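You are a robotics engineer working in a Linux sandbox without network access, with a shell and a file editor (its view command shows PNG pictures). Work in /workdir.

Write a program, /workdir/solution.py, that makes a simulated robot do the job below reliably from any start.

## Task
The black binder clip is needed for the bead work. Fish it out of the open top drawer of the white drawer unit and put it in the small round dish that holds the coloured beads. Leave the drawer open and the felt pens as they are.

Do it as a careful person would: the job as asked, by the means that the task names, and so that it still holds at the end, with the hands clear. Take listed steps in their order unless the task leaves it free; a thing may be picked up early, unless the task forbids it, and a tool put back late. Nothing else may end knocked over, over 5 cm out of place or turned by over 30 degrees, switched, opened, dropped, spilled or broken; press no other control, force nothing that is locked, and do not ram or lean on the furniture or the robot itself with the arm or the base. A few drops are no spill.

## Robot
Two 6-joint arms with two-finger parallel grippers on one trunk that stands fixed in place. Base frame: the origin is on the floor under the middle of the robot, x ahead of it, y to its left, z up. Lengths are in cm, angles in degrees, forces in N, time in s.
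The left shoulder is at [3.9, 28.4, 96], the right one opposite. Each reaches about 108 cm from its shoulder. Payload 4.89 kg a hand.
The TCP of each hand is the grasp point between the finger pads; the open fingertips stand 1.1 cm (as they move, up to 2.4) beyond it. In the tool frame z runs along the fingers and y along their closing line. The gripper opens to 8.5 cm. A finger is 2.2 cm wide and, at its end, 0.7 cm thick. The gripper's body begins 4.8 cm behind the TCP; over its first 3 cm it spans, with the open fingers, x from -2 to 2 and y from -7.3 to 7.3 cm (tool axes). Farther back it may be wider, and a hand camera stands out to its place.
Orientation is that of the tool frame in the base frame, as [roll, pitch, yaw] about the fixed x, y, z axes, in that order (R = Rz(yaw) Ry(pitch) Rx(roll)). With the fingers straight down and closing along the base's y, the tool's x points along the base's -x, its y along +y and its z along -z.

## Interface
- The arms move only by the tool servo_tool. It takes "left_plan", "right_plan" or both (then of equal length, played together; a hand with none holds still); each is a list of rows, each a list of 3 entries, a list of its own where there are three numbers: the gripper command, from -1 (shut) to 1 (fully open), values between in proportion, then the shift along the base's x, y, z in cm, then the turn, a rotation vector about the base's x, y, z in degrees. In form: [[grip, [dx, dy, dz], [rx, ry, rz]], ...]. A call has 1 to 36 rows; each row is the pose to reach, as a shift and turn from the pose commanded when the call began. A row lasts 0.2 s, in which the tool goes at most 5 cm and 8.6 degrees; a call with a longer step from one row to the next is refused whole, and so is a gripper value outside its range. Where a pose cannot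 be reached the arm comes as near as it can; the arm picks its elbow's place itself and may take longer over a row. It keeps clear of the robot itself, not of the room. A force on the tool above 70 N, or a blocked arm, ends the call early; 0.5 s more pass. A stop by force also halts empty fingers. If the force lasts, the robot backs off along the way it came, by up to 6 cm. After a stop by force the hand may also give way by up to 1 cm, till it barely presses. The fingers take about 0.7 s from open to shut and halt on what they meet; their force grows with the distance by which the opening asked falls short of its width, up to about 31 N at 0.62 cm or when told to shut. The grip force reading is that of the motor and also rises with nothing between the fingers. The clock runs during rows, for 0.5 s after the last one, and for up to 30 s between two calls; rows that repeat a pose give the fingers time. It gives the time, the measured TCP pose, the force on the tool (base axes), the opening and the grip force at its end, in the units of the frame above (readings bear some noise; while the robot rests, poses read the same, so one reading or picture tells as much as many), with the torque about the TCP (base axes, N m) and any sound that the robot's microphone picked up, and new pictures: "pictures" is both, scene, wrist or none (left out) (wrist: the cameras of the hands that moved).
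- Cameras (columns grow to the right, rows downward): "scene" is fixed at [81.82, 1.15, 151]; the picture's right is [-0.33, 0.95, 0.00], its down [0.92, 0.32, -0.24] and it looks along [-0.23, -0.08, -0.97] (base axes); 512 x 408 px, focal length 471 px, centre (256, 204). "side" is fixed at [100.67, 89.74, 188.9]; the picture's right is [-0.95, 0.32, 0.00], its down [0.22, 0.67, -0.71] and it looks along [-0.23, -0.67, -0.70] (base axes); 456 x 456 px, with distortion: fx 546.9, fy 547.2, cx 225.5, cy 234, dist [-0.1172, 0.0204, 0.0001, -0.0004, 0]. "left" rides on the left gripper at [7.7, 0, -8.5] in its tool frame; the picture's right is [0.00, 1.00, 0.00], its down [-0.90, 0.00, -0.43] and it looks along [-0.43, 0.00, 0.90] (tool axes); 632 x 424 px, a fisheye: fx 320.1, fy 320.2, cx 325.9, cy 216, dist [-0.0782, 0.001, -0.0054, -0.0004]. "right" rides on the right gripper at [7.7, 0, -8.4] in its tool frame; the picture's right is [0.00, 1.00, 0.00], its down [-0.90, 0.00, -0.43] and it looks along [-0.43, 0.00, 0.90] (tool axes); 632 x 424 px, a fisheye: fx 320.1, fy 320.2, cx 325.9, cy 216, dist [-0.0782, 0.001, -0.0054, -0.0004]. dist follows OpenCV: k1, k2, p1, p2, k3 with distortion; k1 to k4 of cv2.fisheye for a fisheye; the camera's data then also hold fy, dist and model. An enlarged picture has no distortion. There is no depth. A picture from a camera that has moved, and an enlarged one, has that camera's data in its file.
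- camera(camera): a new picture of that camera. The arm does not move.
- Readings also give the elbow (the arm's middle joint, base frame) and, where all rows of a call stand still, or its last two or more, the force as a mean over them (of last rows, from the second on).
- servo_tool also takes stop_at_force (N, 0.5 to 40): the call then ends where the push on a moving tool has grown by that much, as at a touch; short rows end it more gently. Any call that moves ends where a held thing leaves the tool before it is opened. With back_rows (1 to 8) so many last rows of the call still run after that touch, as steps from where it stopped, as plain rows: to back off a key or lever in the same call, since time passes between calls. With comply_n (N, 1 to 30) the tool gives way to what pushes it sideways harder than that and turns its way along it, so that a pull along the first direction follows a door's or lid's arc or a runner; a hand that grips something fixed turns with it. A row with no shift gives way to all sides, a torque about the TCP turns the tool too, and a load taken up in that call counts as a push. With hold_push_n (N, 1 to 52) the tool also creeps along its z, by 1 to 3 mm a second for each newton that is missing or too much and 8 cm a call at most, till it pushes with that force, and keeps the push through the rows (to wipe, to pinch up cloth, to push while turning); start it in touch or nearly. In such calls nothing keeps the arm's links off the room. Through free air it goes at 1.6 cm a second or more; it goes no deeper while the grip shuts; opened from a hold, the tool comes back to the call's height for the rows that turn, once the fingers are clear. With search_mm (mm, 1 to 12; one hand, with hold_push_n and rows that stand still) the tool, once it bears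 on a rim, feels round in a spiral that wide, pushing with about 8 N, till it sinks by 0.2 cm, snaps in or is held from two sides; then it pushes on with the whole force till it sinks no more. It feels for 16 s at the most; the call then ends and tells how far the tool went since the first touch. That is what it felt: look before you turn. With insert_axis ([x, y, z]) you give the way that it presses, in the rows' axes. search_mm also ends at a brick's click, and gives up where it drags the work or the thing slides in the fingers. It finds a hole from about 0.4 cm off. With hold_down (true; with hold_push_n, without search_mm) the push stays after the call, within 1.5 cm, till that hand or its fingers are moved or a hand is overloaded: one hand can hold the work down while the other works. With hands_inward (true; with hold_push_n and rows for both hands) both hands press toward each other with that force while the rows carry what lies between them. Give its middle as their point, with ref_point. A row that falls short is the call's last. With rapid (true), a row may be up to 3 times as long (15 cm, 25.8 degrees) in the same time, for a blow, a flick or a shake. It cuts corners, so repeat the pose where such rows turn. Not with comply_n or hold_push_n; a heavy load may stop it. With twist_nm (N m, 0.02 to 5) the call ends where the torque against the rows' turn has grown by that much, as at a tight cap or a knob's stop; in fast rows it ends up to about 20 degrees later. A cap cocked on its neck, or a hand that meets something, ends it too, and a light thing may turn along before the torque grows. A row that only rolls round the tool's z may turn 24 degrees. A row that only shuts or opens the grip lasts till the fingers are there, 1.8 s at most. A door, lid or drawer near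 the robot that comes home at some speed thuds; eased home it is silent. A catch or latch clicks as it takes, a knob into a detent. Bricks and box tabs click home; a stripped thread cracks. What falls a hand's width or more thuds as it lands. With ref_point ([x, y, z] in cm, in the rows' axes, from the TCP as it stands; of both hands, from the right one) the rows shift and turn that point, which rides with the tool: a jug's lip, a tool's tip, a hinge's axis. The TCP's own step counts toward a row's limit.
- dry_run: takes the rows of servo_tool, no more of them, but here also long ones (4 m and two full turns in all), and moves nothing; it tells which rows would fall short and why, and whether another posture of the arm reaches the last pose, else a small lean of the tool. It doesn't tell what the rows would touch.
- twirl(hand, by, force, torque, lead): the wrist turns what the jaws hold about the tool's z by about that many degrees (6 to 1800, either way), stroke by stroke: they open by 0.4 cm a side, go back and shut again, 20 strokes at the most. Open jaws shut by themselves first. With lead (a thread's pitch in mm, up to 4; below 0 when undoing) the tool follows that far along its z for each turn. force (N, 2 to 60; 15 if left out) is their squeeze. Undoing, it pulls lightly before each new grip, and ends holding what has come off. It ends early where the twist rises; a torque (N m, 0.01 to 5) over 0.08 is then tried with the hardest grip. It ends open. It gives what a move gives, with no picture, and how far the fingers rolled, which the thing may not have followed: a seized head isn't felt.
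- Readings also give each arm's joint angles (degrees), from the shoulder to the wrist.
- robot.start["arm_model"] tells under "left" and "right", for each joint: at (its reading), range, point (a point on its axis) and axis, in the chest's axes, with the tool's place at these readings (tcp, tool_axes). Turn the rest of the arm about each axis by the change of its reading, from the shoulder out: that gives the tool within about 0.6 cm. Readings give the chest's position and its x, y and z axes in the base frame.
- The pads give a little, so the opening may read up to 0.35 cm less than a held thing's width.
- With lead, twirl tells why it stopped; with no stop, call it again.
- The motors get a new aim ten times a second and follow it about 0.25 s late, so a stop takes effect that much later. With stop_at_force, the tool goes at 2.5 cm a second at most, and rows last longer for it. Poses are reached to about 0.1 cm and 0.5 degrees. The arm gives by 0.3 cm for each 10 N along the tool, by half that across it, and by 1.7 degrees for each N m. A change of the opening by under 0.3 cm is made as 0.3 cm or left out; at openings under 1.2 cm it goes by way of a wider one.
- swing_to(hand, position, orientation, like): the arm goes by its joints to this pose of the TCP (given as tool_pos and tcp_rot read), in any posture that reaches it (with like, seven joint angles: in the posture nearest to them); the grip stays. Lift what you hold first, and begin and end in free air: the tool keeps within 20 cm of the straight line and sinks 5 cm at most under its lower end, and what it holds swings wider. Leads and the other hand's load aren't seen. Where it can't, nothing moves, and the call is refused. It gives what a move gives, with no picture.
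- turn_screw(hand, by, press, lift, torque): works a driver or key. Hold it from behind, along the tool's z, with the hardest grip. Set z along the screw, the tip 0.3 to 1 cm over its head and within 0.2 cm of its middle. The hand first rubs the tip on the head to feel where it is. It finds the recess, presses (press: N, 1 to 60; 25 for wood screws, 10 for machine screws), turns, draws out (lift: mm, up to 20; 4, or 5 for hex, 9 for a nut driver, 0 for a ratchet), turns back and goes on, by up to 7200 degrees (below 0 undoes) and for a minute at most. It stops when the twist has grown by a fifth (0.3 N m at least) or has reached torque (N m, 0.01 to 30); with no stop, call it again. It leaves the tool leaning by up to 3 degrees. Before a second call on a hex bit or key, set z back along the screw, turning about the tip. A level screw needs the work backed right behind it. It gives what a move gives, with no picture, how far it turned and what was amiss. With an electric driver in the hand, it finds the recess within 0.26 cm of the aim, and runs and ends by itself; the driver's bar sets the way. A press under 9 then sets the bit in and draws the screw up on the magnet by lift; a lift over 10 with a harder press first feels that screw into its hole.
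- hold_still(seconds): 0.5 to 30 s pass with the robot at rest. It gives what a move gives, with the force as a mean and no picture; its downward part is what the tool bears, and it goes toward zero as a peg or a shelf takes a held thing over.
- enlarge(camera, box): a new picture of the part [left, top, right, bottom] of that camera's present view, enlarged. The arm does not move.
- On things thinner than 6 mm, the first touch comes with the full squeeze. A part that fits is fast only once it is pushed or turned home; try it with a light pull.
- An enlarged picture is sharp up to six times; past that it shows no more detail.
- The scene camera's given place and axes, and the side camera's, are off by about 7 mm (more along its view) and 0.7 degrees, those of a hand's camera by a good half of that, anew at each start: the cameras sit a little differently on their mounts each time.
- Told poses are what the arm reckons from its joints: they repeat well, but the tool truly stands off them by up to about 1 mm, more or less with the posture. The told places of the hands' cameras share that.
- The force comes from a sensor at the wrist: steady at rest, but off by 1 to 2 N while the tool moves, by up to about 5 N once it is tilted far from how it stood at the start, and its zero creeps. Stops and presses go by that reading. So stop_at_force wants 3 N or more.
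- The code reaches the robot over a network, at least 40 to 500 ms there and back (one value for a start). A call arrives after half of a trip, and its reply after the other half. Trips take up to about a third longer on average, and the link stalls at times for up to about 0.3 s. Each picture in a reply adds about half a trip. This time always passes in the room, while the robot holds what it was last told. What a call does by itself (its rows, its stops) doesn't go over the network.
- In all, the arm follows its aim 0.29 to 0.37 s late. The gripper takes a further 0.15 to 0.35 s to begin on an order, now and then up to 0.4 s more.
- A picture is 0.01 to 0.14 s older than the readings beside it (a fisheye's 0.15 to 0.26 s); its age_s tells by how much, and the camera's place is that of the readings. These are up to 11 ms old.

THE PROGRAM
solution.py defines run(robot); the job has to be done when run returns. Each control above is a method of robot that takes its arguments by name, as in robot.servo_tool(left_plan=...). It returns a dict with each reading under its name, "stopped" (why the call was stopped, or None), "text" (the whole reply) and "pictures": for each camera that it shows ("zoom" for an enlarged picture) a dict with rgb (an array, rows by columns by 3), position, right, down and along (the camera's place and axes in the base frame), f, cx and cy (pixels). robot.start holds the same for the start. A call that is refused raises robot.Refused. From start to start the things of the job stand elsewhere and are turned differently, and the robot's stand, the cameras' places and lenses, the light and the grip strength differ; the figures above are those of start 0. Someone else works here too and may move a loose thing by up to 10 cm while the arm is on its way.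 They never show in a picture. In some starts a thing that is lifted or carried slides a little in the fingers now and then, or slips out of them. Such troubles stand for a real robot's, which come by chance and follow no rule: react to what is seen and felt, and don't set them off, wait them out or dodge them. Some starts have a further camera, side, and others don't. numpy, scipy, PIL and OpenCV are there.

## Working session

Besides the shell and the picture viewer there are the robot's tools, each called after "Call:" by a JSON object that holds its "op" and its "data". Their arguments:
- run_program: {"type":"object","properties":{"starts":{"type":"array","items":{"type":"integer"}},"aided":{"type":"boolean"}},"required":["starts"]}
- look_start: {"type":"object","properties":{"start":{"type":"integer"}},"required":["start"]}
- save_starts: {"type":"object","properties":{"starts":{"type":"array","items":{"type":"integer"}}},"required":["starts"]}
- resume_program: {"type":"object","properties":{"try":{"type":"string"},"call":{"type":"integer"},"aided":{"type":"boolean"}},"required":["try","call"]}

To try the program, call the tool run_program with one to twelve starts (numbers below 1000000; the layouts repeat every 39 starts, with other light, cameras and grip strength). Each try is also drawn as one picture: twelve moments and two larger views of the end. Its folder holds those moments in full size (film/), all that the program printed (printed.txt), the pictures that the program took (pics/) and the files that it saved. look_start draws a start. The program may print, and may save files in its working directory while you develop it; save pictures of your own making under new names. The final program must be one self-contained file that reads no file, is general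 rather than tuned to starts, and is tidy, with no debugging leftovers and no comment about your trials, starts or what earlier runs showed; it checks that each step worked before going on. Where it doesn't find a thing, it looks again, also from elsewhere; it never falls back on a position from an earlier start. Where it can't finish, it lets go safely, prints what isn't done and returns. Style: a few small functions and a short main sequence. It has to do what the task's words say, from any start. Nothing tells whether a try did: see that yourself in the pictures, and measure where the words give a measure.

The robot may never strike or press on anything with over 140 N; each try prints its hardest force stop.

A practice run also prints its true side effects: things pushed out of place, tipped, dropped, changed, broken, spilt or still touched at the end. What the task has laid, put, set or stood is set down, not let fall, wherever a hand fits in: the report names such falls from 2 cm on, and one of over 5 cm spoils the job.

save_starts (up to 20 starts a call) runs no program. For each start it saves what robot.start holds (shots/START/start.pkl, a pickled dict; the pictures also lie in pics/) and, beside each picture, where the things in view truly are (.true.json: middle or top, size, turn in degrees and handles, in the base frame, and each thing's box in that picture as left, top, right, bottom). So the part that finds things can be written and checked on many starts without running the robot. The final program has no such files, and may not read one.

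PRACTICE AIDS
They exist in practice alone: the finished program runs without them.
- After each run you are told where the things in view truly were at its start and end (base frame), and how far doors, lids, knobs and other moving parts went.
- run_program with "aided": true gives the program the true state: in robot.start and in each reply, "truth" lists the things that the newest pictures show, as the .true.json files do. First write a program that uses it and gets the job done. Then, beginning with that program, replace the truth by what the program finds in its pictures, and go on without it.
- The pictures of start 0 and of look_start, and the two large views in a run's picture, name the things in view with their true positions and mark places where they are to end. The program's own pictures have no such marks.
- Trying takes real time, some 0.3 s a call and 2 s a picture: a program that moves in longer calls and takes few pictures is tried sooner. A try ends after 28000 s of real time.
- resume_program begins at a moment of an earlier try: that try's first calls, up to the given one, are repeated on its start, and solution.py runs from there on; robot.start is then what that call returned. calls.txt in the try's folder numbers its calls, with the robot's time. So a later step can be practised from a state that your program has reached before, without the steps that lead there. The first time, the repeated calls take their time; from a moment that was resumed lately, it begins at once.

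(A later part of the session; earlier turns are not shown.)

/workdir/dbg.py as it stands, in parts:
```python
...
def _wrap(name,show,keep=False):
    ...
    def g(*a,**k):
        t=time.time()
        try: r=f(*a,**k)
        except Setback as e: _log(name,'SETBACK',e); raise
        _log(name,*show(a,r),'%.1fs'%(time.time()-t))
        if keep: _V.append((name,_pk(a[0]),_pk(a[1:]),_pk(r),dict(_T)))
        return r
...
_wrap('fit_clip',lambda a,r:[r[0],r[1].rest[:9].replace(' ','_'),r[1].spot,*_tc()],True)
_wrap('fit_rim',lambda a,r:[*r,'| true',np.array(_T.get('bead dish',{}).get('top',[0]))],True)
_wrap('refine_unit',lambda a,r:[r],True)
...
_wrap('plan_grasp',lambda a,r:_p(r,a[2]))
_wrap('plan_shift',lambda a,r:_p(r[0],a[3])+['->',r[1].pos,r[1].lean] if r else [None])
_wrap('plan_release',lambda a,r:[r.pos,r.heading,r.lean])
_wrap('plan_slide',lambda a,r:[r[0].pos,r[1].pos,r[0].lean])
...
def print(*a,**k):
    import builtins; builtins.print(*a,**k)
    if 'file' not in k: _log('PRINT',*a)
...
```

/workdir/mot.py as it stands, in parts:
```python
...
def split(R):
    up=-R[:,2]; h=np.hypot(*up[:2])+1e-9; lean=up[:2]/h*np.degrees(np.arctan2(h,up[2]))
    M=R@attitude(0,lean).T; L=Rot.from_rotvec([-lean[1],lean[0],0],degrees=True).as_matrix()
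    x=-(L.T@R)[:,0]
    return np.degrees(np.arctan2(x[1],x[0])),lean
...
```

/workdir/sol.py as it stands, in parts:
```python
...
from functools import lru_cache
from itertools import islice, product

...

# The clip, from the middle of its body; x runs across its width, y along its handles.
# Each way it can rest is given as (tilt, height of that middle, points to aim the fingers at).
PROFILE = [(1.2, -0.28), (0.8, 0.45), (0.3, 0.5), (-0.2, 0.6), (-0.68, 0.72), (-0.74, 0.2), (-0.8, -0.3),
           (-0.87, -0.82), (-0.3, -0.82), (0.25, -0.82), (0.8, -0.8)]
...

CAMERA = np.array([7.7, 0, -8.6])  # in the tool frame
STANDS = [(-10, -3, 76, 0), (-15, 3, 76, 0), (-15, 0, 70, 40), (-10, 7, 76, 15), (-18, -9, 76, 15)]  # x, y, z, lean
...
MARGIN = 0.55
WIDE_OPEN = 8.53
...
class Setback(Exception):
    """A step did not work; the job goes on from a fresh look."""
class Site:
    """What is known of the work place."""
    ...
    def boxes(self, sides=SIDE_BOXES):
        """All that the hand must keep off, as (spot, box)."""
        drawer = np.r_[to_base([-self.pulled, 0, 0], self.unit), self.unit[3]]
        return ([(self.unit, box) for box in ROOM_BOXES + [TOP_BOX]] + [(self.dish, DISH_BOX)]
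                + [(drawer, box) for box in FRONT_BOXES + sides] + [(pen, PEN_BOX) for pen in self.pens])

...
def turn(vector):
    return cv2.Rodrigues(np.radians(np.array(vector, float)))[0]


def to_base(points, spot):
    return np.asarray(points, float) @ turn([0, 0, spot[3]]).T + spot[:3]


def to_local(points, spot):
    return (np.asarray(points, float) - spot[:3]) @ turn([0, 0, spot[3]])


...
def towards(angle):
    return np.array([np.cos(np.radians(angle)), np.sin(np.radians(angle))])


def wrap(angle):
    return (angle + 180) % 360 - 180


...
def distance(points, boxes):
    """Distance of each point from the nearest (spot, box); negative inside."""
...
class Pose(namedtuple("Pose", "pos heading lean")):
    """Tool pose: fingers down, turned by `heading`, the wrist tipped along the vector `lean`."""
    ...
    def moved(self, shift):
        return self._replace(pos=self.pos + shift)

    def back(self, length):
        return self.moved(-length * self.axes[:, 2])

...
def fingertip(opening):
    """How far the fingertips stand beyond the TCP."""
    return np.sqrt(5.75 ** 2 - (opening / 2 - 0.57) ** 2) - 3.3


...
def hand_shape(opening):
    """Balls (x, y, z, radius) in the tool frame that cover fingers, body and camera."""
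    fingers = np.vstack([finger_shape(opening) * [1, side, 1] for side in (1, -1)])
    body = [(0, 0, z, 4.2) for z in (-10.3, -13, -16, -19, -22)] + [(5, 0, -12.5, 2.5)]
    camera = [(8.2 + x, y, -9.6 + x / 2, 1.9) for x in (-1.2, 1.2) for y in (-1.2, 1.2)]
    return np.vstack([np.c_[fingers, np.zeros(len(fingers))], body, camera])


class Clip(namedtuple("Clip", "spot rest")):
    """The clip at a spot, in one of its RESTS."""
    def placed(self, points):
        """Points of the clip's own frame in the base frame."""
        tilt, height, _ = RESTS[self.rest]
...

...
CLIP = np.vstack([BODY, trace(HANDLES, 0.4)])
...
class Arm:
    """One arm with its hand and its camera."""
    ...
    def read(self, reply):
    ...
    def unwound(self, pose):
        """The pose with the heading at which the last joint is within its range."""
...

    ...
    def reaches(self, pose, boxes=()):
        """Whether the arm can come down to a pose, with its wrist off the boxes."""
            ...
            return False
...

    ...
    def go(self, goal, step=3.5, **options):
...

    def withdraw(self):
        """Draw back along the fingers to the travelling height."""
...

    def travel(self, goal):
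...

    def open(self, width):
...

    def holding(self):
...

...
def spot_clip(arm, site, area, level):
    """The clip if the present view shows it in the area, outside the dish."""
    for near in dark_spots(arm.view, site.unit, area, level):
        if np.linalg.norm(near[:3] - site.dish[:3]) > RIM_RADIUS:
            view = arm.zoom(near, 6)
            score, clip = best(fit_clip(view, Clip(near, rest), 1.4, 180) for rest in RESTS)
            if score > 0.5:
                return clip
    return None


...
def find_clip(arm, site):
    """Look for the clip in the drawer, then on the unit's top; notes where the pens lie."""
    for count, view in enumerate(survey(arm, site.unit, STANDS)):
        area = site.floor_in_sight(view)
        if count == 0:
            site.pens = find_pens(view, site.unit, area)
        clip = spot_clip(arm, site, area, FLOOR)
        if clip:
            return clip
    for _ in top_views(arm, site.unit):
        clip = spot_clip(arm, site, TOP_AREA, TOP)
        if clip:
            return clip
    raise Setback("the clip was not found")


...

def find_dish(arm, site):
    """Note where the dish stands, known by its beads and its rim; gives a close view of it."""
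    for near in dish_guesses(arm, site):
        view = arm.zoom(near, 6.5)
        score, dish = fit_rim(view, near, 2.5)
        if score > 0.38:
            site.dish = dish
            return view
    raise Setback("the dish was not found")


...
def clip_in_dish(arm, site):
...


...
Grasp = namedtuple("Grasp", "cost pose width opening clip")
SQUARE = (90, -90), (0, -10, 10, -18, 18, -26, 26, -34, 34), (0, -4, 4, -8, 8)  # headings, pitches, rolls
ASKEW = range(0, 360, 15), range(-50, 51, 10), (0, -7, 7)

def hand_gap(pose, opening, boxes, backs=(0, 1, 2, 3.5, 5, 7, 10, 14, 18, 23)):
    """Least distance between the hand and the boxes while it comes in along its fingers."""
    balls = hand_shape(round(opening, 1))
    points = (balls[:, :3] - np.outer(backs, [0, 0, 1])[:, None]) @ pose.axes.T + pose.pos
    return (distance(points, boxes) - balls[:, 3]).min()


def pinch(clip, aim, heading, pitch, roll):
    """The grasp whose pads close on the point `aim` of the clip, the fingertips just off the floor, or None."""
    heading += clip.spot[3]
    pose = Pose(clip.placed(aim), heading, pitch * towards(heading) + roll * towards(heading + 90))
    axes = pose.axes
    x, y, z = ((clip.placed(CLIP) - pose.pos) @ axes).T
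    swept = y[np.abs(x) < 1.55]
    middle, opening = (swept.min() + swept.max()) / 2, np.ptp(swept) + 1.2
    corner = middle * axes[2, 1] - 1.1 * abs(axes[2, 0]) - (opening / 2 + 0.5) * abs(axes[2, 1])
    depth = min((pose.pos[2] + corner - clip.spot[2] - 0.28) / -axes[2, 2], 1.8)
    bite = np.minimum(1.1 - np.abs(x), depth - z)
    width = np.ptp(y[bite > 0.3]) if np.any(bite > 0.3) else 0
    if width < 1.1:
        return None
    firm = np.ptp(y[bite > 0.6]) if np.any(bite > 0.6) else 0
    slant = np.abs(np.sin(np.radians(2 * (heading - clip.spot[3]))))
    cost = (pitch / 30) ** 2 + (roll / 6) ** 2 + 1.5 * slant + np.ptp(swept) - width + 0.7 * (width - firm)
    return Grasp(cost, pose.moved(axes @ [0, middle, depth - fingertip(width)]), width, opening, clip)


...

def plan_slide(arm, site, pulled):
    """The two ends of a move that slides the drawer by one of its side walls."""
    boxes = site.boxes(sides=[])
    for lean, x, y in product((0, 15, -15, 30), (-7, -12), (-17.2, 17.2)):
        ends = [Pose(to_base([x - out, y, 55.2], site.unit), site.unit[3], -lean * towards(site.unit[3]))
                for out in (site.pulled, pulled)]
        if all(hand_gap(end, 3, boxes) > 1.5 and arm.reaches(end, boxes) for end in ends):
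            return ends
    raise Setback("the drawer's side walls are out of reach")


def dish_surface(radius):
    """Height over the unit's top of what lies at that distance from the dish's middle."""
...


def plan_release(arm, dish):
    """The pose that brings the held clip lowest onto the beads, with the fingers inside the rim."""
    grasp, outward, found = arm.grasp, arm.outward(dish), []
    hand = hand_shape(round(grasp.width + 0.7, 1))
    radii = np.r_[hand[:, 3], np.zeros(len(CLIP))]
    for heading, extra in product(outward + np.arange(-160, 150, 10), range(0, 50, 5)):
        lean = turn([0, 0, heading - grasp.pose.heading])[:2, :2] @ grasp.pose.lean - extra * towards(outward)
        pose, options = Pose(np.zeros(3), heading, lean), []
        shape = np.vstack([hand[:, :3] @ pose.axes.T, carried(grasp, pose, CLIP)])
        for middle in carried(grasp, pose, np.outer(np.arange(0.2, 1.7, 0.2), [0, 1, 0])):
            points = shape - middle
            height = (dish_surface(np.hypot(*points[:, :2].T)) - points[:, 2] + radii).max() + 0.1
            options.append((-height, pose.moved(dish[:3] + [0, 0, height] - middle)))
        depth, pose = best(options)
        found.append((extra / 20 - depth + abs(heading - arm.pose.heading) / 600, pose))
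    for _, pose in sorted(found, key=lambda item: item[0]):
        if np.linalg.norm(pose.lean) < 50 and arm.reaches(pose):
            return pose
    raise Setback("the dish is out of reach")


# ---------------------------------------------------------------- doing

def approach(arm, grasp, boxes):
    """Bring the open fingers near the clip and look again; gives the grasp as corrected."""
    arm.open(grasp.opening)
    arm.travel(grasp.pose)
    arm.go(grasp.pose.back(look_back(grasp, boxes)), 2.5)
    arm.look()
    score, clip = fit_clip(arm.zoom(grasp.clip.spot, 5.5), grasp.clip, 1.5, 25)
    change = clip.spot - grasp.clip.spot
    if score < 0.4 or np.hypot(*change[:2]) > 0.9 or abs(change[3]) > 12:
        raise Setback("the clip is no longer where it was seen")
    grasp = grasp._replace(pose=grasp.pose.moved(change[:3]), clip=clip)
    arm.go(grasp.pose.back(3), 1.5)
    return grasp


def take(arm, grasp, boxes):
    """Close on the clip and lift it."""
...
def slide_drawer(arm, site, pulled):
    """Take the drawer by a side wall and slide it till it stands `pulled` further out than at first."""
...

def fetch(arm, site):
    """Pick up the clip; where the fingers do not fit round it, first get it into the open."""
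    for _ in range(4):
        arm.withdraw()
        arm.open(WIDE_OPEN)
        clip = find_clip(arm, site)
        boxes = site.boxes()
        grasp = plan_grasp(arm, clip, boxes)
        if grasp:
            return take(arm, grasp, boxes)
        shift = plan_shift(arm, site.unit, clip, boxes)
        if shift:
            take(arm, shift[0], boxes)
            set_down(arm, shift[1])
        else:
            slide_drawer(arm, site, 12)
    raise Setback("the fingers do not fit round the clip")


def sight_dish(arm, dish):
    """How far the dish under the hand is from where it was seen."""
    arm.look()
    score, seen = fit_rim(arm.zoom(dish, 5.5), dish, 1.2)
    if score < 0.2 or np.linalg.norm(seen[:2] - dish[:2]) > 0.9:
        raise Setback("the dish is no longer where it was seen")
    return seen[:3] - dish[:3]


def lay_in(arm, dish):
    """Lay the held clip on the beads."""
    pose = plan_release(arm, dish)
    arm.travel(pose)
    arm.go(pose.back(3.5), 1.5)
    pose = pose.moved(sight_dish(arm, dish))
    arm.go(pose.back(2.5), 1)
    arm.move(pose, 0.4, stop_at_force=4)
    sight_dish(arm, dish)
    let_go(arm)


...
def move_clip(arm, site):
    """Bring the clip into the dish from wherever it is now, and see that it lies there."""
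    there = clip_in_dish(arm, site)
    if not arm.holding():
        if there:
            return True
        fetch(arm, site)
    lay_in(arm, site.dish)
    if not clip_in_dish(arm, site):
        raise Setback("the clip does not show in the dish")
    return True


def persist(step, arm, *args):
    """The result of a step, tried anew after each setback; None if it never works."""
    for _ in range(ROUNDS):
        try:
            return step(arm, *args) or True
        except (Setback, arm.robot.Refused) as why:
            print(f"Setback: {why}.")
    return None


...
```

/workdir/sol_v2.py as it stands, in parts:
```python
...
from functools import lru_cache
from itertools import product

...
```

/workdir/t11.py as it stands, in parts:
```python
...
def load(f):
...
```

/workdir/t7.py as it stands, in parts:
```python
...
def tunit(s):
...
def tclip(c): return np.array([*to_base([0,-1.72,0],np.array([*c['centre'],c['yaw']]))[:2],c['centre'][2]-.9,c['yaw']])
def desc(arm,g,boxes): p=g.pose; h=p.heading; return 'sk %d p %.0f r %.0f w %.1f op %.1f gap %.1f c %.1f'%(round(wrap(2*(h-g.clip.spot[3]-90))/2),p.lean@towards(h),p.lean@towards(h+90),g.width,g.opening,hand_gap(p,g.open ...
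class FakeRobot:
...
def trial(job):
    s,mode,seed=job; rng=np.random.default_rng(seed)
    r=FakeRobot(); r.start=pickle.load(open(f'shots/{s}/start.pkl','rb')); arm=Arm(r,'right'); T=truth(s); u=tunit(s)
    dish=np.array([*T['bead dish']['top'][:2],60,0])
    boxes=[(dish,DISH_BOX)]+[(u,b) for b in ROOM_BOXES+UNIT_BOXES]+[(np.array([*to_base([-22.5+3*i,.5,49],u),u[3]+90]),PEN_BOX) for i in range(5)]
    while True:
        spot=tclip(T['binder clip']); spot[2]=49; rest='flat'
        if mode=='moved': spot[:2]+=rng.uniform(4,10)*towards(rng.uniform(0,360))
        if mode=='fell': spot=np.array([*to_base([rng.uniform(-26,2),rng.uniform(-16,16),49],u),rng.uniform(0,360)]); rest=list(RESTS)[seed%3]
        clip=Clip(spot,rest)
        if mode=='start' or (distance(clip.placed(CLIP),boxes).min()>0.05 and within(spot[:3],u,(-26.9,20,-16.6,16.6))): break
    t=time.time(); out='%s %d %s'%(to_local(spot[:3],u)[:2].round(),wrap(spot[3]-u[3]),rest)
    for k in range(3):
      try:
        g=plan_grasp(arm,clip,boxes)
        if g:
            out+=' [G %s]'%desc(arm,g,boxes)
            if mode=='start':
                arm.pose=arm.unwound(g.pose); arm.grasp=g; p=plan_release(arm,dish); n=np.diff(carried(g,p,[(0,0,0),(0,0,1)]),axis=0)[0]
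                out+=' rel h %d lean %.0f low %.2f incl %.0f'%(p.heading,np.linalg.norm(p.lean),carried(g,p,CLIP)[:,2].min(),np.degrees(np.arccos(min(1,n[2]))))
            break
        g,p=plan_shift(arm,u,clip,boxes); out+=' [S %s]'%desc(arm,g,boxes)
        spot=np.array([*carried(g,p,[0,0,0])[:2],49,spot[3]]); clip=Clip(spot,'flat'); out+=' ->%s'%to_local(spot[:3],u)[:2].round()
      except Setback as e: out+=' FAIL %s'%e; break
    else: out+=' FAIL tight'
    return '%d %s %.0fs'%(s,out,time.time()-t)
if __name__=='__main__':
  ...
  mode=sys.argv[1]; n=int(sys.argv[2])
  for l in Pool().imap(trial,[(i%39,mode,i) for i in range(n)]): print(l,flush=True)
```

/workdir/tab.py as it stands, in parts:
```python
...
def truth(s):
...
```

Call:
{"op": "run_program", "data": {"starts": [35], "aided": true}}

```text
start 35: the program ran to its end; ended at 211 s after 151 calls; force stops 0; side effects: none; picture: runs/014_start35/film.png
truly, at the start (base frame, cm): binder clip middle [69.1, -6.1, 49.9], turned -153.0 degrees; bead dish top [89.2, -2.3, 60.4], turned 111.0 degrees; pink felt pen middle [57.8, 10.3, 49.5], turned -168.0 degrees; orange felt pen middle [60.8, 10.3, 49.5], turned -168.0 degrees
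truly, at the end (base frame, cm): binder clip middle [70.0, -7.0, 49.9], turned -157.0 degrees; bead dish top [89.2, -2.3, 60.4], turned 111.0 degrees; top drawer unit drawer middle [70.8, 5.0, 50.3], slid to 29.97 (shut 0.0, open 45.5); brown felt pen cap middle [69.9, 5.5, 49.5], turned -170.0 degrees; teal felt pen cap middle [66.9, 5.5, 49.5], turned -170.0 degrees; purple felt pen cap middle [63.9, 5.5, 49.5], turned -170.0 degrees; wooden bead middle [87.7, -2.4, 61.0], turned 111.0 degrees; orange felt pen cap middle [60.9, 5.5, 49.5], turned -170.0 degrees; wooden bead middle [88.8, -3.8, 61.0], turned 111.0 degrees; wooden bead middle [88.6, -0.9, 61.0], turned 111.0 degrees; bead dish middle [89.2, -2.3, 61.6], turned 111.0 degrees; pink felt pen cap middle [57.9, 5.5, 49.5], turned -170.0 degrees; wooden bead middle [90.5, -3.2, 61.0], turned 111.0 degrees; brown felt pen middle [69.8, 10.3, 49.5], turned -168.0 degrees; wooden bead middle [90.4, -1.3, 61.0], turned 111.0 degrees; teal felt pen middle [66.8, 10.3, 49.5], turned -168.0 degrees
truly, parts that move: top drawer unit drawer slides from 0 (shut) to 455 (open) mm: 300 at the start, 299.7 to 300 on the way, 299.7 at the end
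handle tip 0.15 stop False dz -0.03 w 1.43 1.43 F [0.5, -0.9, 0.6] moved [0. 0.] 0 z 51.9 tilt 0
handle tip 0.15 stop False dz -0.02 w 1.43 1.43 F [0.0, -0.1, 0.7] moved [-0.05 -0.09] 0 z 51.8 tilt 0
handle tip 0.05 stop False dz -0.03 w 1.43 1.43 F [0.3, -0.6, -0.2] moved [0.03 0.  ] 1 z 51.9 tilt 0
handle tip -0.1 stop False dz 0.09 w 1.43 1.43 F [0.0, 0.6, 3.9] moved [0. 0.] 0 z 51.7 tilt 0
frontback tip 0.75 stop False dz 0.04 w 0.36 0.0 F [-0.3, 0.5, 11.0] moved [-0.25  0.67] -1 z 49.9 tilt 0
frontback tip 0.6 stop False dz 0.02 w 1.23 0.0 F [-0.3, 0.3, 8.0] moved [-0.12  0.27] -1 z 49.9 tilt 0
frontback-off tip 0.7 stop False dz -0.01 w 0.87 0.0 F [-0.5, 1.2, 11.3] moved [-0.28  0.35] 0 z 49.9 tilt 0
frontback-off tip 0.28 stop False dz 0.06 w 2.24 2.24 F [-0.1, -0.6, 0.6] moved [-0.07 -0.09] -1 z 51.9 tilt 0
frontback-pitch tip 0.28 stop False dz 1.44 w 0.0 0.0 F [-0.9, 0.6, -0.7] moved [0. 0.] 0 z 49.9 tilt 0
square-fwd tip 0.28 stop False dz 0.02 w 3.19 3.19 F [0.4, 0.0, -0.1] moved [-0.09  0.04] 0 z 51.8 tilt 0
square-fwd tip 0.28 stop False dz -0.04 w 3.19 3.19 F [-0.1, -1.2, 0.6] moved [0. 0.] 0 z 51.8 tilt 3
```

```bash
cd /workdir && cp sol.py sol_v4.py && cat > edlib.py <<'E'
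class Ed:
    def __init__(e,f='sol.py'): e.f=f; e.s=open(f).read()
    def rep(e,a,b):
        assert e.s.count(a)==1,(e.s.count(a),a); e.s=e.s.replace(a,b)
    def between(e,a,b,new):
        i=e.s.index(a); j=e.s.index(b,i) if b else len(e.s); e.s=e.s[:i]+new+e.s[j:]
    def save(e): open(e.f,'w').write(e.s)
E
cat > ed.py <<'E'
from edlib import Ed
e=Ed()
e.rep('from itertools import islice, product','from itertools import product')
e.between('# The clip, from','PROFILE =','''# The clip, from the middle of its wedge-shaped body; x runs across its width, y along its handles.
''')
e.between('RESTS =','CAMERA =','''# The ways it can rest: (tilt, height of that middle, holds). A hold is (aim point, heading, drawback).
RESTS = {
    "flat": ([0, 0, 0], 0.85, [((0, y, 0), 90, abs(y)) for y in (0, 0.4, -0.4, 0.8, -0.8, 1.2)]
             + [((0, 2.8, -0.5), 90, 2), ((2.05, 0.2, -0.3), 0, 2.5), ((-2.05, 0.2, -0.3), 0, 2.5)]),
    "on its back": ([96, 0, 0], 0.78, [((0, 0.3, z), 90, abs(z)) for z in (0, 0.6, -0.6)] + [((0, 3.6, -0.5), 90, 1)]),
    "on its end": ([0, 90, 0], 1.6, [((-0.5, 1.7, -0.3), 0, 0)])}

''')
e.between('SQUARE =','def hand_gap','''PITCHES, ROLLS = (0, -10, 10, -18, 18, -26, 26, -34, 34, -42, 42), (0, -4, 4, -8, 8)


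''')
e.between('def pinch(','def plan_slide','''def pinch(clip, hold, flip, pitch, roll):
    """The grasp at one of the clip's holds, with the fingertips just off the floor; None if the pads miss it."""
    aim, heading, drawback = hold
    heading += clip.spot[3] + flip
    pose = Pose(clip.placed(aim), heading, pitch * towards(heading) + roll * towards(heading + 90))
    axes = pose.axes
    x, y, z = ((clip.placed(CLIP) - pose.pos) @ axes).T
    swept = y[np.abs(x) < 1.3]
    middle, opening = (swept.min() + swept.max()) / 2, np.ptp(swept) + 1.2
    corner = middle * axes[2, 1] - 1.1 * abs(axes[2, 0]) - (opening / 2 + 0.5) * abs(axes[2, 1])
    depth = min((pose.pos[2] + corner - clip.spot[2] - 0.13) / -axes[2, 2], 1.6)
    bitten = y[np.minimum(1.1 - np.abs(x), depth - z) > 0.3]
    if not len(bitten) or np.ptp(bitten) < np.ptp(swept) - 0.35:
        return None
    width, cost = np.ptp(bitten), drawback + (pitch / 30) ** 2 + (roll / 6) ** 2
    return Grasp(cost, pose.moved(axes @ [0, middle, depth - fingertip(width)]), width, opening, clip)


def look_back(grasp, boxes):
    """How far back from a grasp the wide open hand has room and the clip in sight, or None."""
    for length in (6, 9, 12, 16):
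        pose = grasp.pose.back(length)
        ray = np.linspace(grasp.clip.placed([0, 0, 0]), pose.pos + pose.axes @ CAMERA, 40)[6:]
        if distance(ray, boxes).min() > 0.8 and hand_gap(pose, WIDE_OPEN, boxes) > 1:
            return length
    return None


def plan_grasp(arm, clip, boxes):
    """The best grasp that has room and is in reach, or None."""
    found = []
    for choice in product(RESTS[clip.rest][2], (0, 180), PITCHES, ROLLS):
        grasp = pinch(clip, *choice)
        if grasp and hand_gap(grasp.pose, grasp.opening, boxes, (0,)) > MARGIN:
            gap = hand_gap(grasp.pose, grasp.opening, boxes)
            swing = abs(arm.unwound(grasp.pose).heading - arm.outward(clip.spot)) / 300
            if gap > MARGIN:
                found.append(grasp._replace(cost=grasp.cost + 3 * max(0, 1.3 - gap) + swing))
    ranked = sorted(found, key=lambda grasp: grasp.cost)
    return next((grasp for grasp in ranked if look_back(grasp, boxes) and arm.reaches(grasp.pose, boxes)), None)


def carried(grasp, pose, points):
    """Where points of the grasped clip are when the hand is at a pose."""
    return (grasp.clip.placed(points) - grasp.pose.pos) @ grasp.pose.axes @ pose.axes.T + pose.pos


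''')
e.between('def plan_release','# ---------------------------------------------------------------- doing','''def lowest_in_dish(grasp, pose, dish):
    """(cost, pose) for the hand turned as in `pose` and shifted so that the clip comes lowest onto the beads."""
    hand, middle = hand_shape(round(grasp.width + 0.7, 1)), carried(grasp, pose, [0, 0.8, 0])
    shape = np.vstack([carried(grasp, pose, CLIP), hand[:, :3] @ pose.axes.T + pose.pos]) - middle
    lows = shape[:, 2] - np.r_[np.zeros(len(CLIP)), hand[:, 3]]
    shifts = np.array(list(product(np.arange(-1.5, 1.6, 0.25), repeat=2)))
    radii = np.linalg.norm(shape[lows < 3, :2] + shifts[:, None], axis=2)
    heights = (dish_surface(radii) - lows[lows < 3]).max(1) + 0.1
    costs = heights + 0.3 * radii[:, lows[lows < 3] < 0.5].max(1)
    index = costs.argmin()
    return costs[index], pose.moved(dish[:3] + [*shifts[index], heights[index]] - middle)


def plan_release(arm, dish):
    """The pose for letting go of the held clip, as level as it lay and with the fingers inside the rim."""
    grasp, outward, found = arm.grasp, arm.outward(dish), []
    for heading, extra in product(outward + np.arange(-160, 150, 10), range(0, 50, 5)):
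        lean = turn([0, 0, heading - grasp.pose.heading])[:2, :2] @ grasp.pose.lean - extra * towards(outward)
        cost, pose = lowest_in_dish(grasp, Pose(np.zeros(3), heading, lean), dish)
        found.append((cost + extra / 20 + abs(heading - arm.pose.heading) / 600, pose))
    for _, pose in sorted(found, key=lambda item: item[0]):
        if np.linalg.norm(pose.lean) < 50 and arm.reaches(pose):
            return pose
    raise Setback("the dish is out of reach")


''')
e.rep('''    arm.open(grasp.opening)
    arm.travel(grasp.pose)
''','''    arm.travel(grasp.pose)
''')
e.rep('''    arm.go(grasp.pose.back(3), 1.5)
''','''    arm.open(grasp.opening)
    arm.go(grasp.pose.back(3), 1.5)
''')
e.rep('''            return clip
    raise Setback("the clip was not found")''','''            return clip
    return None''')
e.rep('''    """Look for the clip in the drawer, then on the unit's top; notes where the pens lie."""
''','''    """The clip if it is in the drawer or on the unit's top; notes where the pens lie."""
    arm.withdraw()
    arm.open(WIDE_OPEN)
''')
e.between('def fetch(','def sight_dish','''def fetch(arm, site):
    """Pick up the clip, with the drawer slid further out if it lies too far under the top."""
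    clip = find_clip(arm, site)
    grasp = clip and plan_grasp(arm, clip, site.boxes())
    if clip and not (grasp and grasp.cost < 5) and site.pulled < 6 and to_local(clip.spot[:3], site.unit)[0] > -6:
        slide_drawer(arm, site, 12)
        return fetch(arm, site)
    if clip and not grasp:
        raise Setback("the fingers do not fit round the clip")
    return grasp and take(arm, grasp, site.boxes())


''')
e.rep('''    arm.go(pose.back(3.5), 1.5)
    pose = pose.moved(sight_dish(arm, dish))
    arm.go(pose.back(2.5), 1)
''','''    arm.go(pose.moved([0, 0, 3.5]), 1.5)
    pose = pose.moved(sight_dish(arm, dish))
    arm.go(pose.moved([0, 0, 2.5]), 1)
''')
e.between('    there = clip_in_dish','def persist','''    find_dish(arm, site)
    if not arm.holding():
        fetch(arm, site)
    if arm.holding():
        lay_in(arm, site.dish)
    if not clip_in_dish(arm, site):
        raise Setback("the clip does not show in the dish")


''')
e.save()
e=Ed('dbg.py')
e.between("_wrap('plan_shift'","_wrap('plan_release'",'')
e.rep("_wrap('fit_rim',lambda a,r:[*r,'| true',np.array(_T.get('bead dish',{}).get('top',[0]))],True)","_wrap('fit_rim',lambda a,r:[*r],True)")
e.save()
e=Ed('t7.py')
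e.between("    boxes=[(dish","    while True","""    site=Site(u); site.dish=dish; site.pens=[np.array([*to_base([-22.5+3*i,.5,49],u),u[3]+102]) for i in range(5)]; boxes=site.boxes()
""")
e.between("    for k in range(3):","    return '%d","""    g=plan_grasp(arm,clip,boxes)
    if not(g and g.cost<5) and to_local(spot[:3],u)[0]>-6:
        out+=' SLIDE(%s)'%(g and '%.1f'%g.cost); plan_slide(arm,site,12); site.pulled=12; d=np.r_[-12*towards(u[3]),0,0]; site.pens=[p+d for p in site.pens]; boxes=site.boxes(); clip=Clip(spot+d,rest); g=plan_grasp(arm,clip,boxes)
    if g:
        out+=' [G %s]'%desc(arm,g,boxes)
        if mode!='moved':
            arm.pose=arm.unwound(g.pose); arm.grasp=g; p=plan_release(arm,dish); n=np.diff(carried(g,p,[(0,0,0),(0,0,1)]),axis=0)[0]
            out+=' rel h %d lean %.0f low %.2f incl %.0f r %.1f'%(p.heading,np.linalg.norm(p.lean),carried(g,p,CLIP)[:,2].min(),np.degrees(np.arccos(min(1,n[2]))),np.linalg.norm(carried(g,p,CLIP)[:,:2]-dish[:2],axis=1).max())
    else: out+=' FAIL'
""")
e.rep("'sk %d p","'p")
e.rep("(round(wrap(2*(h-g.clip.spot[3]-90))/2),","(")
e.save()
E
python3 ed.py && OMP_NUM_THREADS=1 python3 t7.py start 39 | cut -c1-140
```

```text
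0 [-14. -12.] 129 flat [G p 34 r 0 w 3.2 op 4.4 gap 1.2 c 1.5] rel h -88 lean 34 low 62.13 incl 0 r 3.2 1s
1 [-4. -0.] 165 flat [G p 0 r 0 w 2.0 op 3.3 gap 1.8 c 2.7] rel h -142 lean 25 low 61.70 incl 25 r 3.1 1s
2 [-13.  -9.] 87 flat [G p 0 r 0 w 3.2 op 4.4 gap 2.0 c 0.1] rel h -7 lean 0 low 62.37 incl 0 r 3.5 1s
3 [ -1. -13.] 127 flat SLIDE(None) [G p 34 r 4 w 3.2 op 4.5 gap 1.2 c 2.3] rel h -4 lean 34 low 62.44 incl 0 r 3.5 1s
4 [-26.  -9.] -90 flat [G p 18 r 0 w 3.2 op 4.4 gap 1.3 c 1.7] rel h -38 lean 18 low 61.70 incl 0 r 3.0 1s
5 [ -9. -12.] -143 flat [G p -18 r -0 w 3.2 op 4.4 gap 1.5 c 0.6] rel h 0 lean 18 low 62.17 incl 0 r 3.2 1s
6 [-15.  -6.] 125 flat [G p 0 r 0 w 1.1 op 2.5 gap 2.2 c 2.0] rel h 26 lean 0 low 61.70 incl 0 r 3.0 1s
7 [-22. -12.] -49 flat [G p 26 r 0 w 3.2 op 4.4 gap 1.5 c 0.8] rel h 123 lean 26 low 61.70 incl 0 r 3.2 1s
8 [ -5. -10.] -22 flat [G p 0 r 0 w 2.0 op 3.3 gap 1.9 c 2.7] rel h -25 lean 0 low 62.62 incl 0 r 3.6 1s
9 [-7. -8.] -158 flat [G p 18 r 0 w 3.2 op 4.4 gap 1.2 c 0.8] rel h 91 lean 18 low 62.17 incl 0 r 3.2 1s
10 [-4. -4.] -116 flat [G p -10 r -0 w 3.2 op 4.4 gap 1.5 c 0.3] rel h -2 lean 10 low 62.25 incl 0 r 3.2 1s
11 [-13. -11.] -147 flat [G p 0 r 0 w 3.2 op 4.4 gap 1.7 c 0.3] rel h -57 lean 0 low 62.37 incl 0 r 3.5 1s
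12 [-7.  7.] -156 flat [G p 18 r 4 w 3.2 op 4.5 gap 1.2 c 1.3] rel h 112 lean 18 low 62.06 incl 0 r 3.3 1s
13 [-21. -11.] -28 flat [G p 26 r -0 w 3.2 op 4.4 gap 1.3 c 1.2] rel h 81 lean 26 low 61.70 incl 0 r 3.0 1s
14 [-15. -15.] 76 flat [G p 0 r 0 w 2.0 op 3.3 gap 1.4 c 2.7] rel h 117 lean 0 low 62.63 incl 0 r 3.6 1s
15 [-9. -9.] 99 flat [G p 0 r 0 w 3.2 op 4.4 gap 2.2 c 0.1] rel h 7 lean 0 low 62.37 incl 0 r 3.5 1s
16 [-14. -14.] -85 flat [G p 0 r 0 w 2.0 op 3.3 gap 2.8 c 2.7] rel h 101 lean 0 low 62.61 incl 0 r 3.6 1s
17 [-22.  -7.] -73 flat [G p 10 r 0 w 3.2 op 4.4 gap 2.0 c 0.2] rel h -86 lean 10 low 62.09 incl 0 r 3.2 1s
18 [-20.  -8.] -63 flat [G p 10 r 0 w 3.2 op 4.4 gap 2.7 c 0.1] rel h -114 lean 19 low 61.70 incl 10 r 3.1 1s
19 [-6. -5.] 100 flat [G p 0 r 0 w 3.2 op 4.4 gap 1.5 c 0.1] rel h -87 lean 0 low 62.37 incl 0 r 3.5 1s
20 [ -6. -11.] 103 flat [G p 0 r 4 w 3.3 op 4.5 gap 0.7 c 2.3] rel h 17 lean 4 low 62.24 incl 0 r 3.3 1s
21 [-3.  6.] 63 flat [G p -26 r -0 w 3.2 op 4.4 gap 1.9 c 1.0] rel h -28 lean 26 low 61.70 incl 0 r 3.2 1s
22 [ -9. -14.] 36 flat FAIL 0s
23 [-3.  8.] 48 flat [G p 34 r 4 w 3.2 op 4.5 gap 1.4 c 2.1] rel h 129 lean 34 low 61.70 incl 0 r 2.9 1s
24 [-24. -10.] -63 flat [G p 18 r 0 w 3.2 op 4.4 gap 1.2 c 1.8] rel h 114 lean 18 low 61.70 incl 0 r 2.9 1s
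25 [-22. -12.] -133 flat [G p 0 r 0 w 2.0 op 3.3 gap 1.2 c 3.0] rel h 63 lean 10 low 62.05 incl 10 r 3.6 1s
26 [-22.  -8.] -59 flat [G p 10 r -0 w 3.2 op 4.4 gap 1.3 c 0.1] rel h 5 lean 10 low 62.10 incl 0 r 3.2 1s
27 [-22.  -7.] -147 flat [G p 34 r 4 w 3.2 op 4.5 gap 1.3 c 2.0] rel h -56 lean 34 low 61.70 incl 0 r 2.9 1s
28 [-10. -11.] 13 flat [G p 0 r 0 w 3.2 op 4.4 gap 3.0 c 0.3] rel h 112 lean 10 low 61.94 incl 10 r 3.4 1s
29 [-11. -10.] 50 flat [G p 0 r 0 w 3.2 op 4.4 gap 1.6 c 0.2] rel h -40 lean 0 low 62.37 incl 0 r 3.5 1s
30 [-4.  4.] -124 flat [G p -18 r 0 w 3.2 op 4.4 gap 1.7 c 0.6] rel h -4 lean 18 low 62.19 incl 0 r 3.2 1s
31 [-2. -1.] 104 flat [G p -18 r 0 w 3.2 op 4.4 gap 1.5 c 0.4] rel h 4 lean 18 low 61.84 incl 0 r 3.2 1s
32 [-10.  -7.] 102 flat [G p 0 r 0 w 3.2 op 4.4 gap 1.6 c 0.1] rel h 12 lean 0 low 62.37 incl 0 r 3.5 1s
33 [-3. -7.] -43 flat [G p 34 r -4 w 3.2 op 4.5 gap 1.2 c 3.0] rel h -137 lean 34 low 62.44 incl 0 r 3.5 1s
34 [ -8. -12.] 117 flat [G p 0 r 0 w 2.0 op 3.3 gap 1.5 c 2.8] rel h 87 lean 5 low 62.45 incl 5 r 3.5 1s
35 [-12. -10.] -153 flat [G p 0 r 0 w 3.2 op 4.4 gap 3.2 c 0.3] rel h 135 lean 0 low 62.37 incl 0 r 3.5 1s
36 [-14.  -8.] 24 flat [G p 0 r 0 w 3.2 op 4.4 gap 3.7 c 0.3] rel h 38 lean 5 low 62.00 incl 5 r 3.5 1s
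37 [-20. -10.] -163 flat [G p -18 r 0 w 3.2 op 4.4 gap 1.3 c 0.7] rel h 91 lean 18 low 61.83 incl 0 r 3.2 1s
38 [-17. -10.] -102 flat [G p 18 r -4 w 3.2 op 4.5 gap 1.3 c 1.3] rel h 159 lean 18 low 62.05 incl 0 r 3.3 1s
```

```bash
cd /workdir && sed -i 's/\[((0, y, 0), 90, abs(y)) for y in (0, 0.4, -0.4, 0.8, -0.8, 1.2)\]/[((0, y, 0), 90, abs(y - 0.3)) for y in (0.3, 0.7, -0.2, 1.1, -0.7)]/' sol.py && cat > t16.py <<'E'
from t7 import *
s=22
r=FakeRobot(); r.start=pickle.load(open(f'shots/{s}/start.pkl','rb')); arm=Arm(r,'right'); T=truth(s); u=tunit(s)
site=Site(u); site.dish=np.array([*T['bead dish']['top'][:2],60,0]); site.pens=[np.array([*to_base([-22.5+3*i,.5,49],u),u[3]+102]) for i in range(5)]; boxes=site.boxes()
spot=tclip(T['binder clip']); spot[2]=49; clip=Clip(spot,'flat'); print(to_local(spot[:3],u))
for h in RESTS['flat'][2][-3:]:
  for flip in (0,180):
    for p in (0,10,-10,18,-18):
        g=pinch(clip,h,flip,p,0)
        print(h,flip,p,g and (round(g.width,2),round(hand_gap(g.pose,g.opening,boxes),2),look_back(g,boxes),arm.reaches(g.pose,boxes)))
E
python3 t16.py
```

```text
[ -9.23900937 -14.49150923  49.        ]
((0, 2.8, -0.5), 90, 2) 0 0 (np.float64(1.1), np.float64(0.38), 6, True)
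((0, 2.8, -0.5), 90, 2) 0 10 None
((0, 2.8, -0.5), 90, 2) 0 -10 None
((0, 2.8, -0.5), 90, 2) 0 18 None
((0, 2.8, -0.5), 90, 2) 0 -18 None
((0, 2.8, -0.5), 90, 2) 180 0 (np.float64(1.1), np.float64(0.38), 6, True)
((0, 2.8, -0.5), 90, 2) 180 10 None
((0, 2.8, -0.5), 90, 2) 180 -10 None
((0, 2.8, -0.5), 90, 2) 180 18 None
((0, 2.8, -0.5), 90, 2) 180 -18 None
((2.05, 0.2, -0.3), 0, 2.5) 0 0 (np.float64(2.0), np.float64(-0.57), 6, True)
((2.05, 0.2, -0.3), 0, 2.5) 0 10 None
((2.05, 0.2, -0.3), 0, 2.5) 0 -10 (np.float64(2.0), np.float64(-0.59), 16, True)
((2.05, 0.2, -0.3), 0, 2.5) 0 18 None
((2.05, 0.2, -0.3), 0, 2.5) 0 -18 None
((2.05, 0.2, -0.3), 0, 2.5) 180 0 (np.float64(2.0), np.float64(-1.34), 6, True)
((2.05, 0.2, -0.3), 0, 2.5) 180 10 (np.float64(2.0), np.float64(-0.59), 6, True)
((2.05, 0.2, -0.3), 0, 2.5) 180 -10 None
((2.05, 0.2, -0.3), 0, 2.5) 180 18 None
((2.05, 0.2, -0.3), 0, 2.5) 180 -18 None
((-2.05, 0.2, -0.3), 0, 2.5) 0 0 (np.float64(2.0), np.float64(-0.55), 12, True)
((-2.05, 0.2, -0.3), 0, 2.5) 0 10 (np.float64(2.0), np.float64(-0.59), 6, True)
((-2.05, 0.2, -0.3), 0, 2.5) 0 -10 None
((-2.05, 0.2, -0.3), 0, 2.5) 0 18 None
((-2.05, 0.2, -0.3), 0, 2.5) 0 -18 None
((-2.05, 0.2, -0.3), 0, 2.5) 180 0 (np.float64(2.0), np.float64(-0.55), 6, True)
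((-2.05, 0.2, -0.3), 0, 2.5) 180 10 None
((-2.05, 0.2, -0.3), 0, 2.5) 180 -10 (np.float64(2.0), np.float64(-0.81), 9, True)
((-2.05, 0.2, -0.3), 0, 2.5) 180 18 None
((-2.05, 0.2, -0.3), 0, 2.5) 180 -18 None
```

```bash
cd /workdir && cat > ed.py <<'E'
from edlib import Ed
e=Ed()
e.between('RESTS =','CAMERA =','''RESTS = {
    "flat": ([0, 0, 0], 0.85,
             [((0, y, 0), 90, abs(y - 0.3)) for y in (0.3, 0.7, -0.2, 1.1, -0.7)]  # the body's two ends
             + [((0, y, -0.5), 90, y - 0.8) for y in (2.8, 3.4)]  # the handles
             + [((x, 0.2, -0.3), 0, 2.5) for x in (2.05, -2.05)]),  # back and jaw, beside the handles
    "on its back": ([96, 0, 0], 0.78,
                    [((0, 0.3, z), 90, abs(z)) for z in (0, 0.6, -0.6)] + [((0, 3.6, -0.5), 90, 1)]),
    "on its end": ([0, 90, 0], 1.6, [((-0.5, 1.7, -0.3), 0, 0)])}

''')
e.rep('depth - z) > 0.3]','depth - z + 0.12) > 0.3]')
e.save()
E
python3 ed.py && OMP_NUM_THREADS=1 python3 t7.py moved 390 > o_moved.txt; grep -c SLIDE o_moved.txt; grep FAIL o_moved.txt; grep -E " c ([5-9]|[1-9][0-9])\." o_moved.txt; grep SLIDE o_moved.txt | head -20
```

```text
66
18 [-22. -14.] -63 flat FAIL 0s
27 [-24.  -3.] -147 flat FAIL 0s
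38 [-25. -13.] -102 flat FAIL 0s
18 [-23. -15.] -63 flat FAIL 0s
26 [-22. -14.] -59 flat FAIL 0s
7 [-14. -15.] -49 flat FAIL 0s
12 [-6. 14.] -156 flat FAIL 0s
16 [-24. -14.] -85 flat FAIL 0s
25 [-25.  -7.] -133 flat FAIL 0s
3 [  8. -11.] 127 flat SLIDE(None) FAIL 0s
7 [-17. -14.] -49 flat FAIL 0s
7 [-25.  -7.] -49 flat FAIL 0s
21 [-7. 13.] 63 flat FAIL 0s
36 [-21. -15.] 24 flat FAIL 0s
3 [  8. -12.] 127 flat SLIDE(None) FAIL 0s
26 [-22. -14.] -59 flat FAIL 0s
18 [-21. -15.] -63 flat [G p 0 r -8 w 2.0 op 3.2 gap 0.7 c 6.4] 0s
21 [-6. 12.] 63 flat [G p -26 r 4 w 2.0 op 3.2 gap 0.6 c 5.9] 0s
14 [ -7. -14.] 76 flat [G p 10 r -4 w 2.0 op 3.2 gap 0.6 c 5.6] 0s
24 [-20. -15.] -63 flat [G p 0 r -4 w 2.0 op 3.2 gap 0.6 c 5.4] 0s
24 [-17. -15.] -63 flat [G p 0 r -4 w 2.0 op 3.2 gap 0.7 c 5.1] 0s
1 [ 3. -3.] 165 flat SLIDE(None) [G p 0 r 0 w 3.2 op 4.4 gap 2.0 c 0.1] 1s
8 [  1. -11.] -22 flat SLIDE(None) [G p 0 r 0 w 3.2 op 4.4 gap 2.9 c 0.1] 1s
9 [  0. -12.] -158 flat SLIDE(None) [G p 10 r 0 w 3.2 op 4.4 gap 1.7 c 0.4] 1s
12 [-1.  5.] -156 flat SLIDE(None) [G p 0 r 0 w 3.2 op 4.4 gap 5.5 c 0.2] 1s
21 [ 4. 10.] 63 flat SLIDE(None) [G p -0 r -4 w 3.2 op 4.5 gap 1.1 c 1.4] 1s
23 [ 1. 11.] 48 flat SLIDE(None) [G p 10 r 0 w 3.2 op 4.4 gap 1.3 c 0.4] 1s
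28 [-2. -9.] 13 flat SLIDE(5.1) [G p 0 r 0 w 3.2 op 4.4 gap 3.7 c 0.2] 1s
30 [ 1. -2.] -124 flat SLIDE(None) [G p 0 r 0 w 3.2 op 4.4 gap 5.4 c 0.2] 1s
31 [6. 3.] 104 flat SLIDE(None) [G p 0 r 0 w 3.2 op 4.4 gap 1.9 c 0.1] 1s
34 [ -1. -14.] 117 flat SLIDE(None) [G p 0 r -4 w 2.0 op 3.3 gap 1.2 c 3.5] 0s
3 [  3. -10.] 127 flat SLIDE(None) [G p 10 r 0 w 3.2 op 4.4 gap 1.7 c 0.1] 1s
8 [ 1. -6.] -22 flat SLIDE(None) [G p 0 r 0 w 3.2 op 4.4 gap 4.0 c 0.1] 1s
12 [-6. 13.] -156 flat SLIDE(6.2) [G p -10 r -0 w 3.2 op 4.4 gap 1.4 c 0.3] 1s
21 [3. 7.] 63 flat SLIDE(None) [G p 0 r 0 w 3.2 op 4.4 gap 3.8 c 0.2] 1s
22 [ -3. -15.] 36 flat SLIDE(None) [G p 0 r 0 w 1.2 op 2.5 gap 0.7 c 4.6] 0s
33 [ 6. -7.] -43 flat SLIDE(None) [G p 18 r -0 w 3.2 op 4.4 gap 1.4 c 0.9] 1s
1 [5. 4.] 165 flat SLIDE(None) [G p -10 r 4 w 3.2 op 4.5 gap 1.2 c 0.8] 1s
8 [-1. -3.] -22 flat SLIDE(None) [G p 0 r 0 w 3.2 op 4.4 gap 4.5 c 0.1] 1s
12 [-1. 13.] -156 flat SLIDE(None) [G p -18 r -0 w 3.2 op 4.4 gap 1.6 c 0.6] 1s
21 [4. 5.] 63 flat SLIDE(None) [G p 0 r 0 w 3.2 op 4.4 gap 4.2 c 0.2] 1s
```

```bash
cd /workdir && cat > ed.py <<'E'
from edlib import Ed
e=Ed()
e.between('PITCHES, ROLLS =','def hand_gap','''SKEWS, PITCHES, ROLLS = (0, -15, 15, -30, 30, -45, 45), (0, -10, 10, -18, 18, -26, 26, -34, 34, -42, 42), (0, -4, 4, -8, 8)


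''')
e.rep('def pinch(clip, hold, flip, pitch, roll):','def pinch(clip, hold, flip, skew, pitch, roll):')
e.rep('heading += clip.spot[3] + flip','heading += clip.spot[3] + flip + skew')
e.rep('drawback + (pitch / 30) ** 2','drawback + abs(skew) / 6 + (pitch / 30) ** 2')
e.rep('(0, 180), PITCHES','(0, 180), SKEWS, PITCHES')
e.save()
e=Ed('t7.py')
e.rep("'p %.0f","'sk %d p %.0f"); e.rep("c %.1f'%(p.lean","c %.1f'%(round(wrap(4*(h-g.clip.spot[3]))/4),p.lean")
e.rep("for i in range(n)]","for i in (range(n) if len(sys.argv)<4 else map(int,sys.argv[3:]))]")
e.save()
E
python3 ed.py && IDX=$(grep -nE "FAIL| c ([5-9]|[1-9][0-9])\." o_moved.txt | cut -d: -f1 | awk '{print $1-1}') && echo $IDX > hard.txt && OMP_NUM_THREADS=1 python3 t7.py moved 0 $IDX
```

```text
18 [-22. -14.] -63 flat FAIL 1s
27 [-24.  -3.] -147 flat FAIL 1s
18 [-21. -15.] -63 flat [G sk 0 p 0 r -8 w 2.0 op 3.2 gap 0.7 c 6.4] 1s
38 [-25. -13.] -102 flat FAIL 1s
18 [-23. -15.] -63 flat FAIL 1s
26 [-22. -14.] -59 flat FAIL 1s
7 [-14. -15.] -49 flat [G sk -45 p 26 r 0 w 3.4 op 4.9 gap 0.6 c 11.0] 1s
12 [-6. 14.] -156 flat [G sk -30 p -10 r 8 w 3.5 op 5.0 gap 0.6 c 9.3] 1s
16 [-24. -14.] -85 flat FAIL 1s
21 [-6. 12.] 63 flat [G sk 0 p -26 r 4 w 2.0 op 3.2 gap 0.6 c 5.9] 1s
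25 [-25.  -7.] -133 flat [G sk 30 p 10 r 8 w 3.5 op 5.0 gap 0.6 c 9.6] 1s
3 [  8. -11.] 127 flat SLIDE(None) [G sk 15 p -42 r -0 w 2.1 op 3.6 gap 1.5 c 7.2] 2s
7 [-17. -14.] -49 flat [G sk 30 p 34 r -0 w 3.5 op 5.0 gap 0.6 c 8.5] 1s
14 [ -7. -14.] 76 flat [G sk 0 p 10 r -4 w 2.0 op 3.2 gap 0.6 c 5.6] 1s
7 [-25.  -7.] -49 flat [G sk -30 p 10 r -4 w 3.5 op 5.0 gap 0.6 c 8.3] 1s
24 [-20. -15.] -63 flat [G sk 0 p 0 r -4 w 2.0 op 3.2 gap 0.6 c 5.4] 1s
21 [-7. 13.] 63 flat FAIL 1s
36 [-21. -15.] 24 flat [G sk -15 p 10 r -8 w 3.2 op 4.7 gap 0.7 c 7.3] 1s
3 [  8. -12.] 127 flat SLIDE(None) FAIL 2s
24 [-17. -15.] -63 flat [G sk 0 p 0 r -4 w 2.0 op 3.2 gap 0.7 c 5.1] 1s
26 [-22. -14.] -59 flat [G sk 15 p 26 r 4 w 3.3 op 4.9 gap 0.6 c 6.3] 1s
```

```bash
cd /workdir && cat sol.py dbg.py > solution.py && cat > res.py <<'E'
import sys,glob,re
# res.py NNN: one line per try
for d in sorted(glob.glob(f'runs/{sys.argv[1]}_*'),key=lambda x:int(x.split('start')[1])):
    L=open(d+'/dbg.txt').read().split('\n')
    g=[re.search(r'p (\S+) r (\S+) w (\S+)',l).groups() if ' w ' in l else None for l in L if l.startswith('plan_grasp')]
    print(d[5:],'grasps',' '.join('/'.join(x) if x else 'None' for x in g),'| patch',' '.join(l.split()[1][:4] for l in L if l.startswith('darkest')),'| stops',sum('force on the tool' in l for l in L),'| slide',sum(l.startswith('plan_slide') for l in L))
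E
```

```text
(no output)
```

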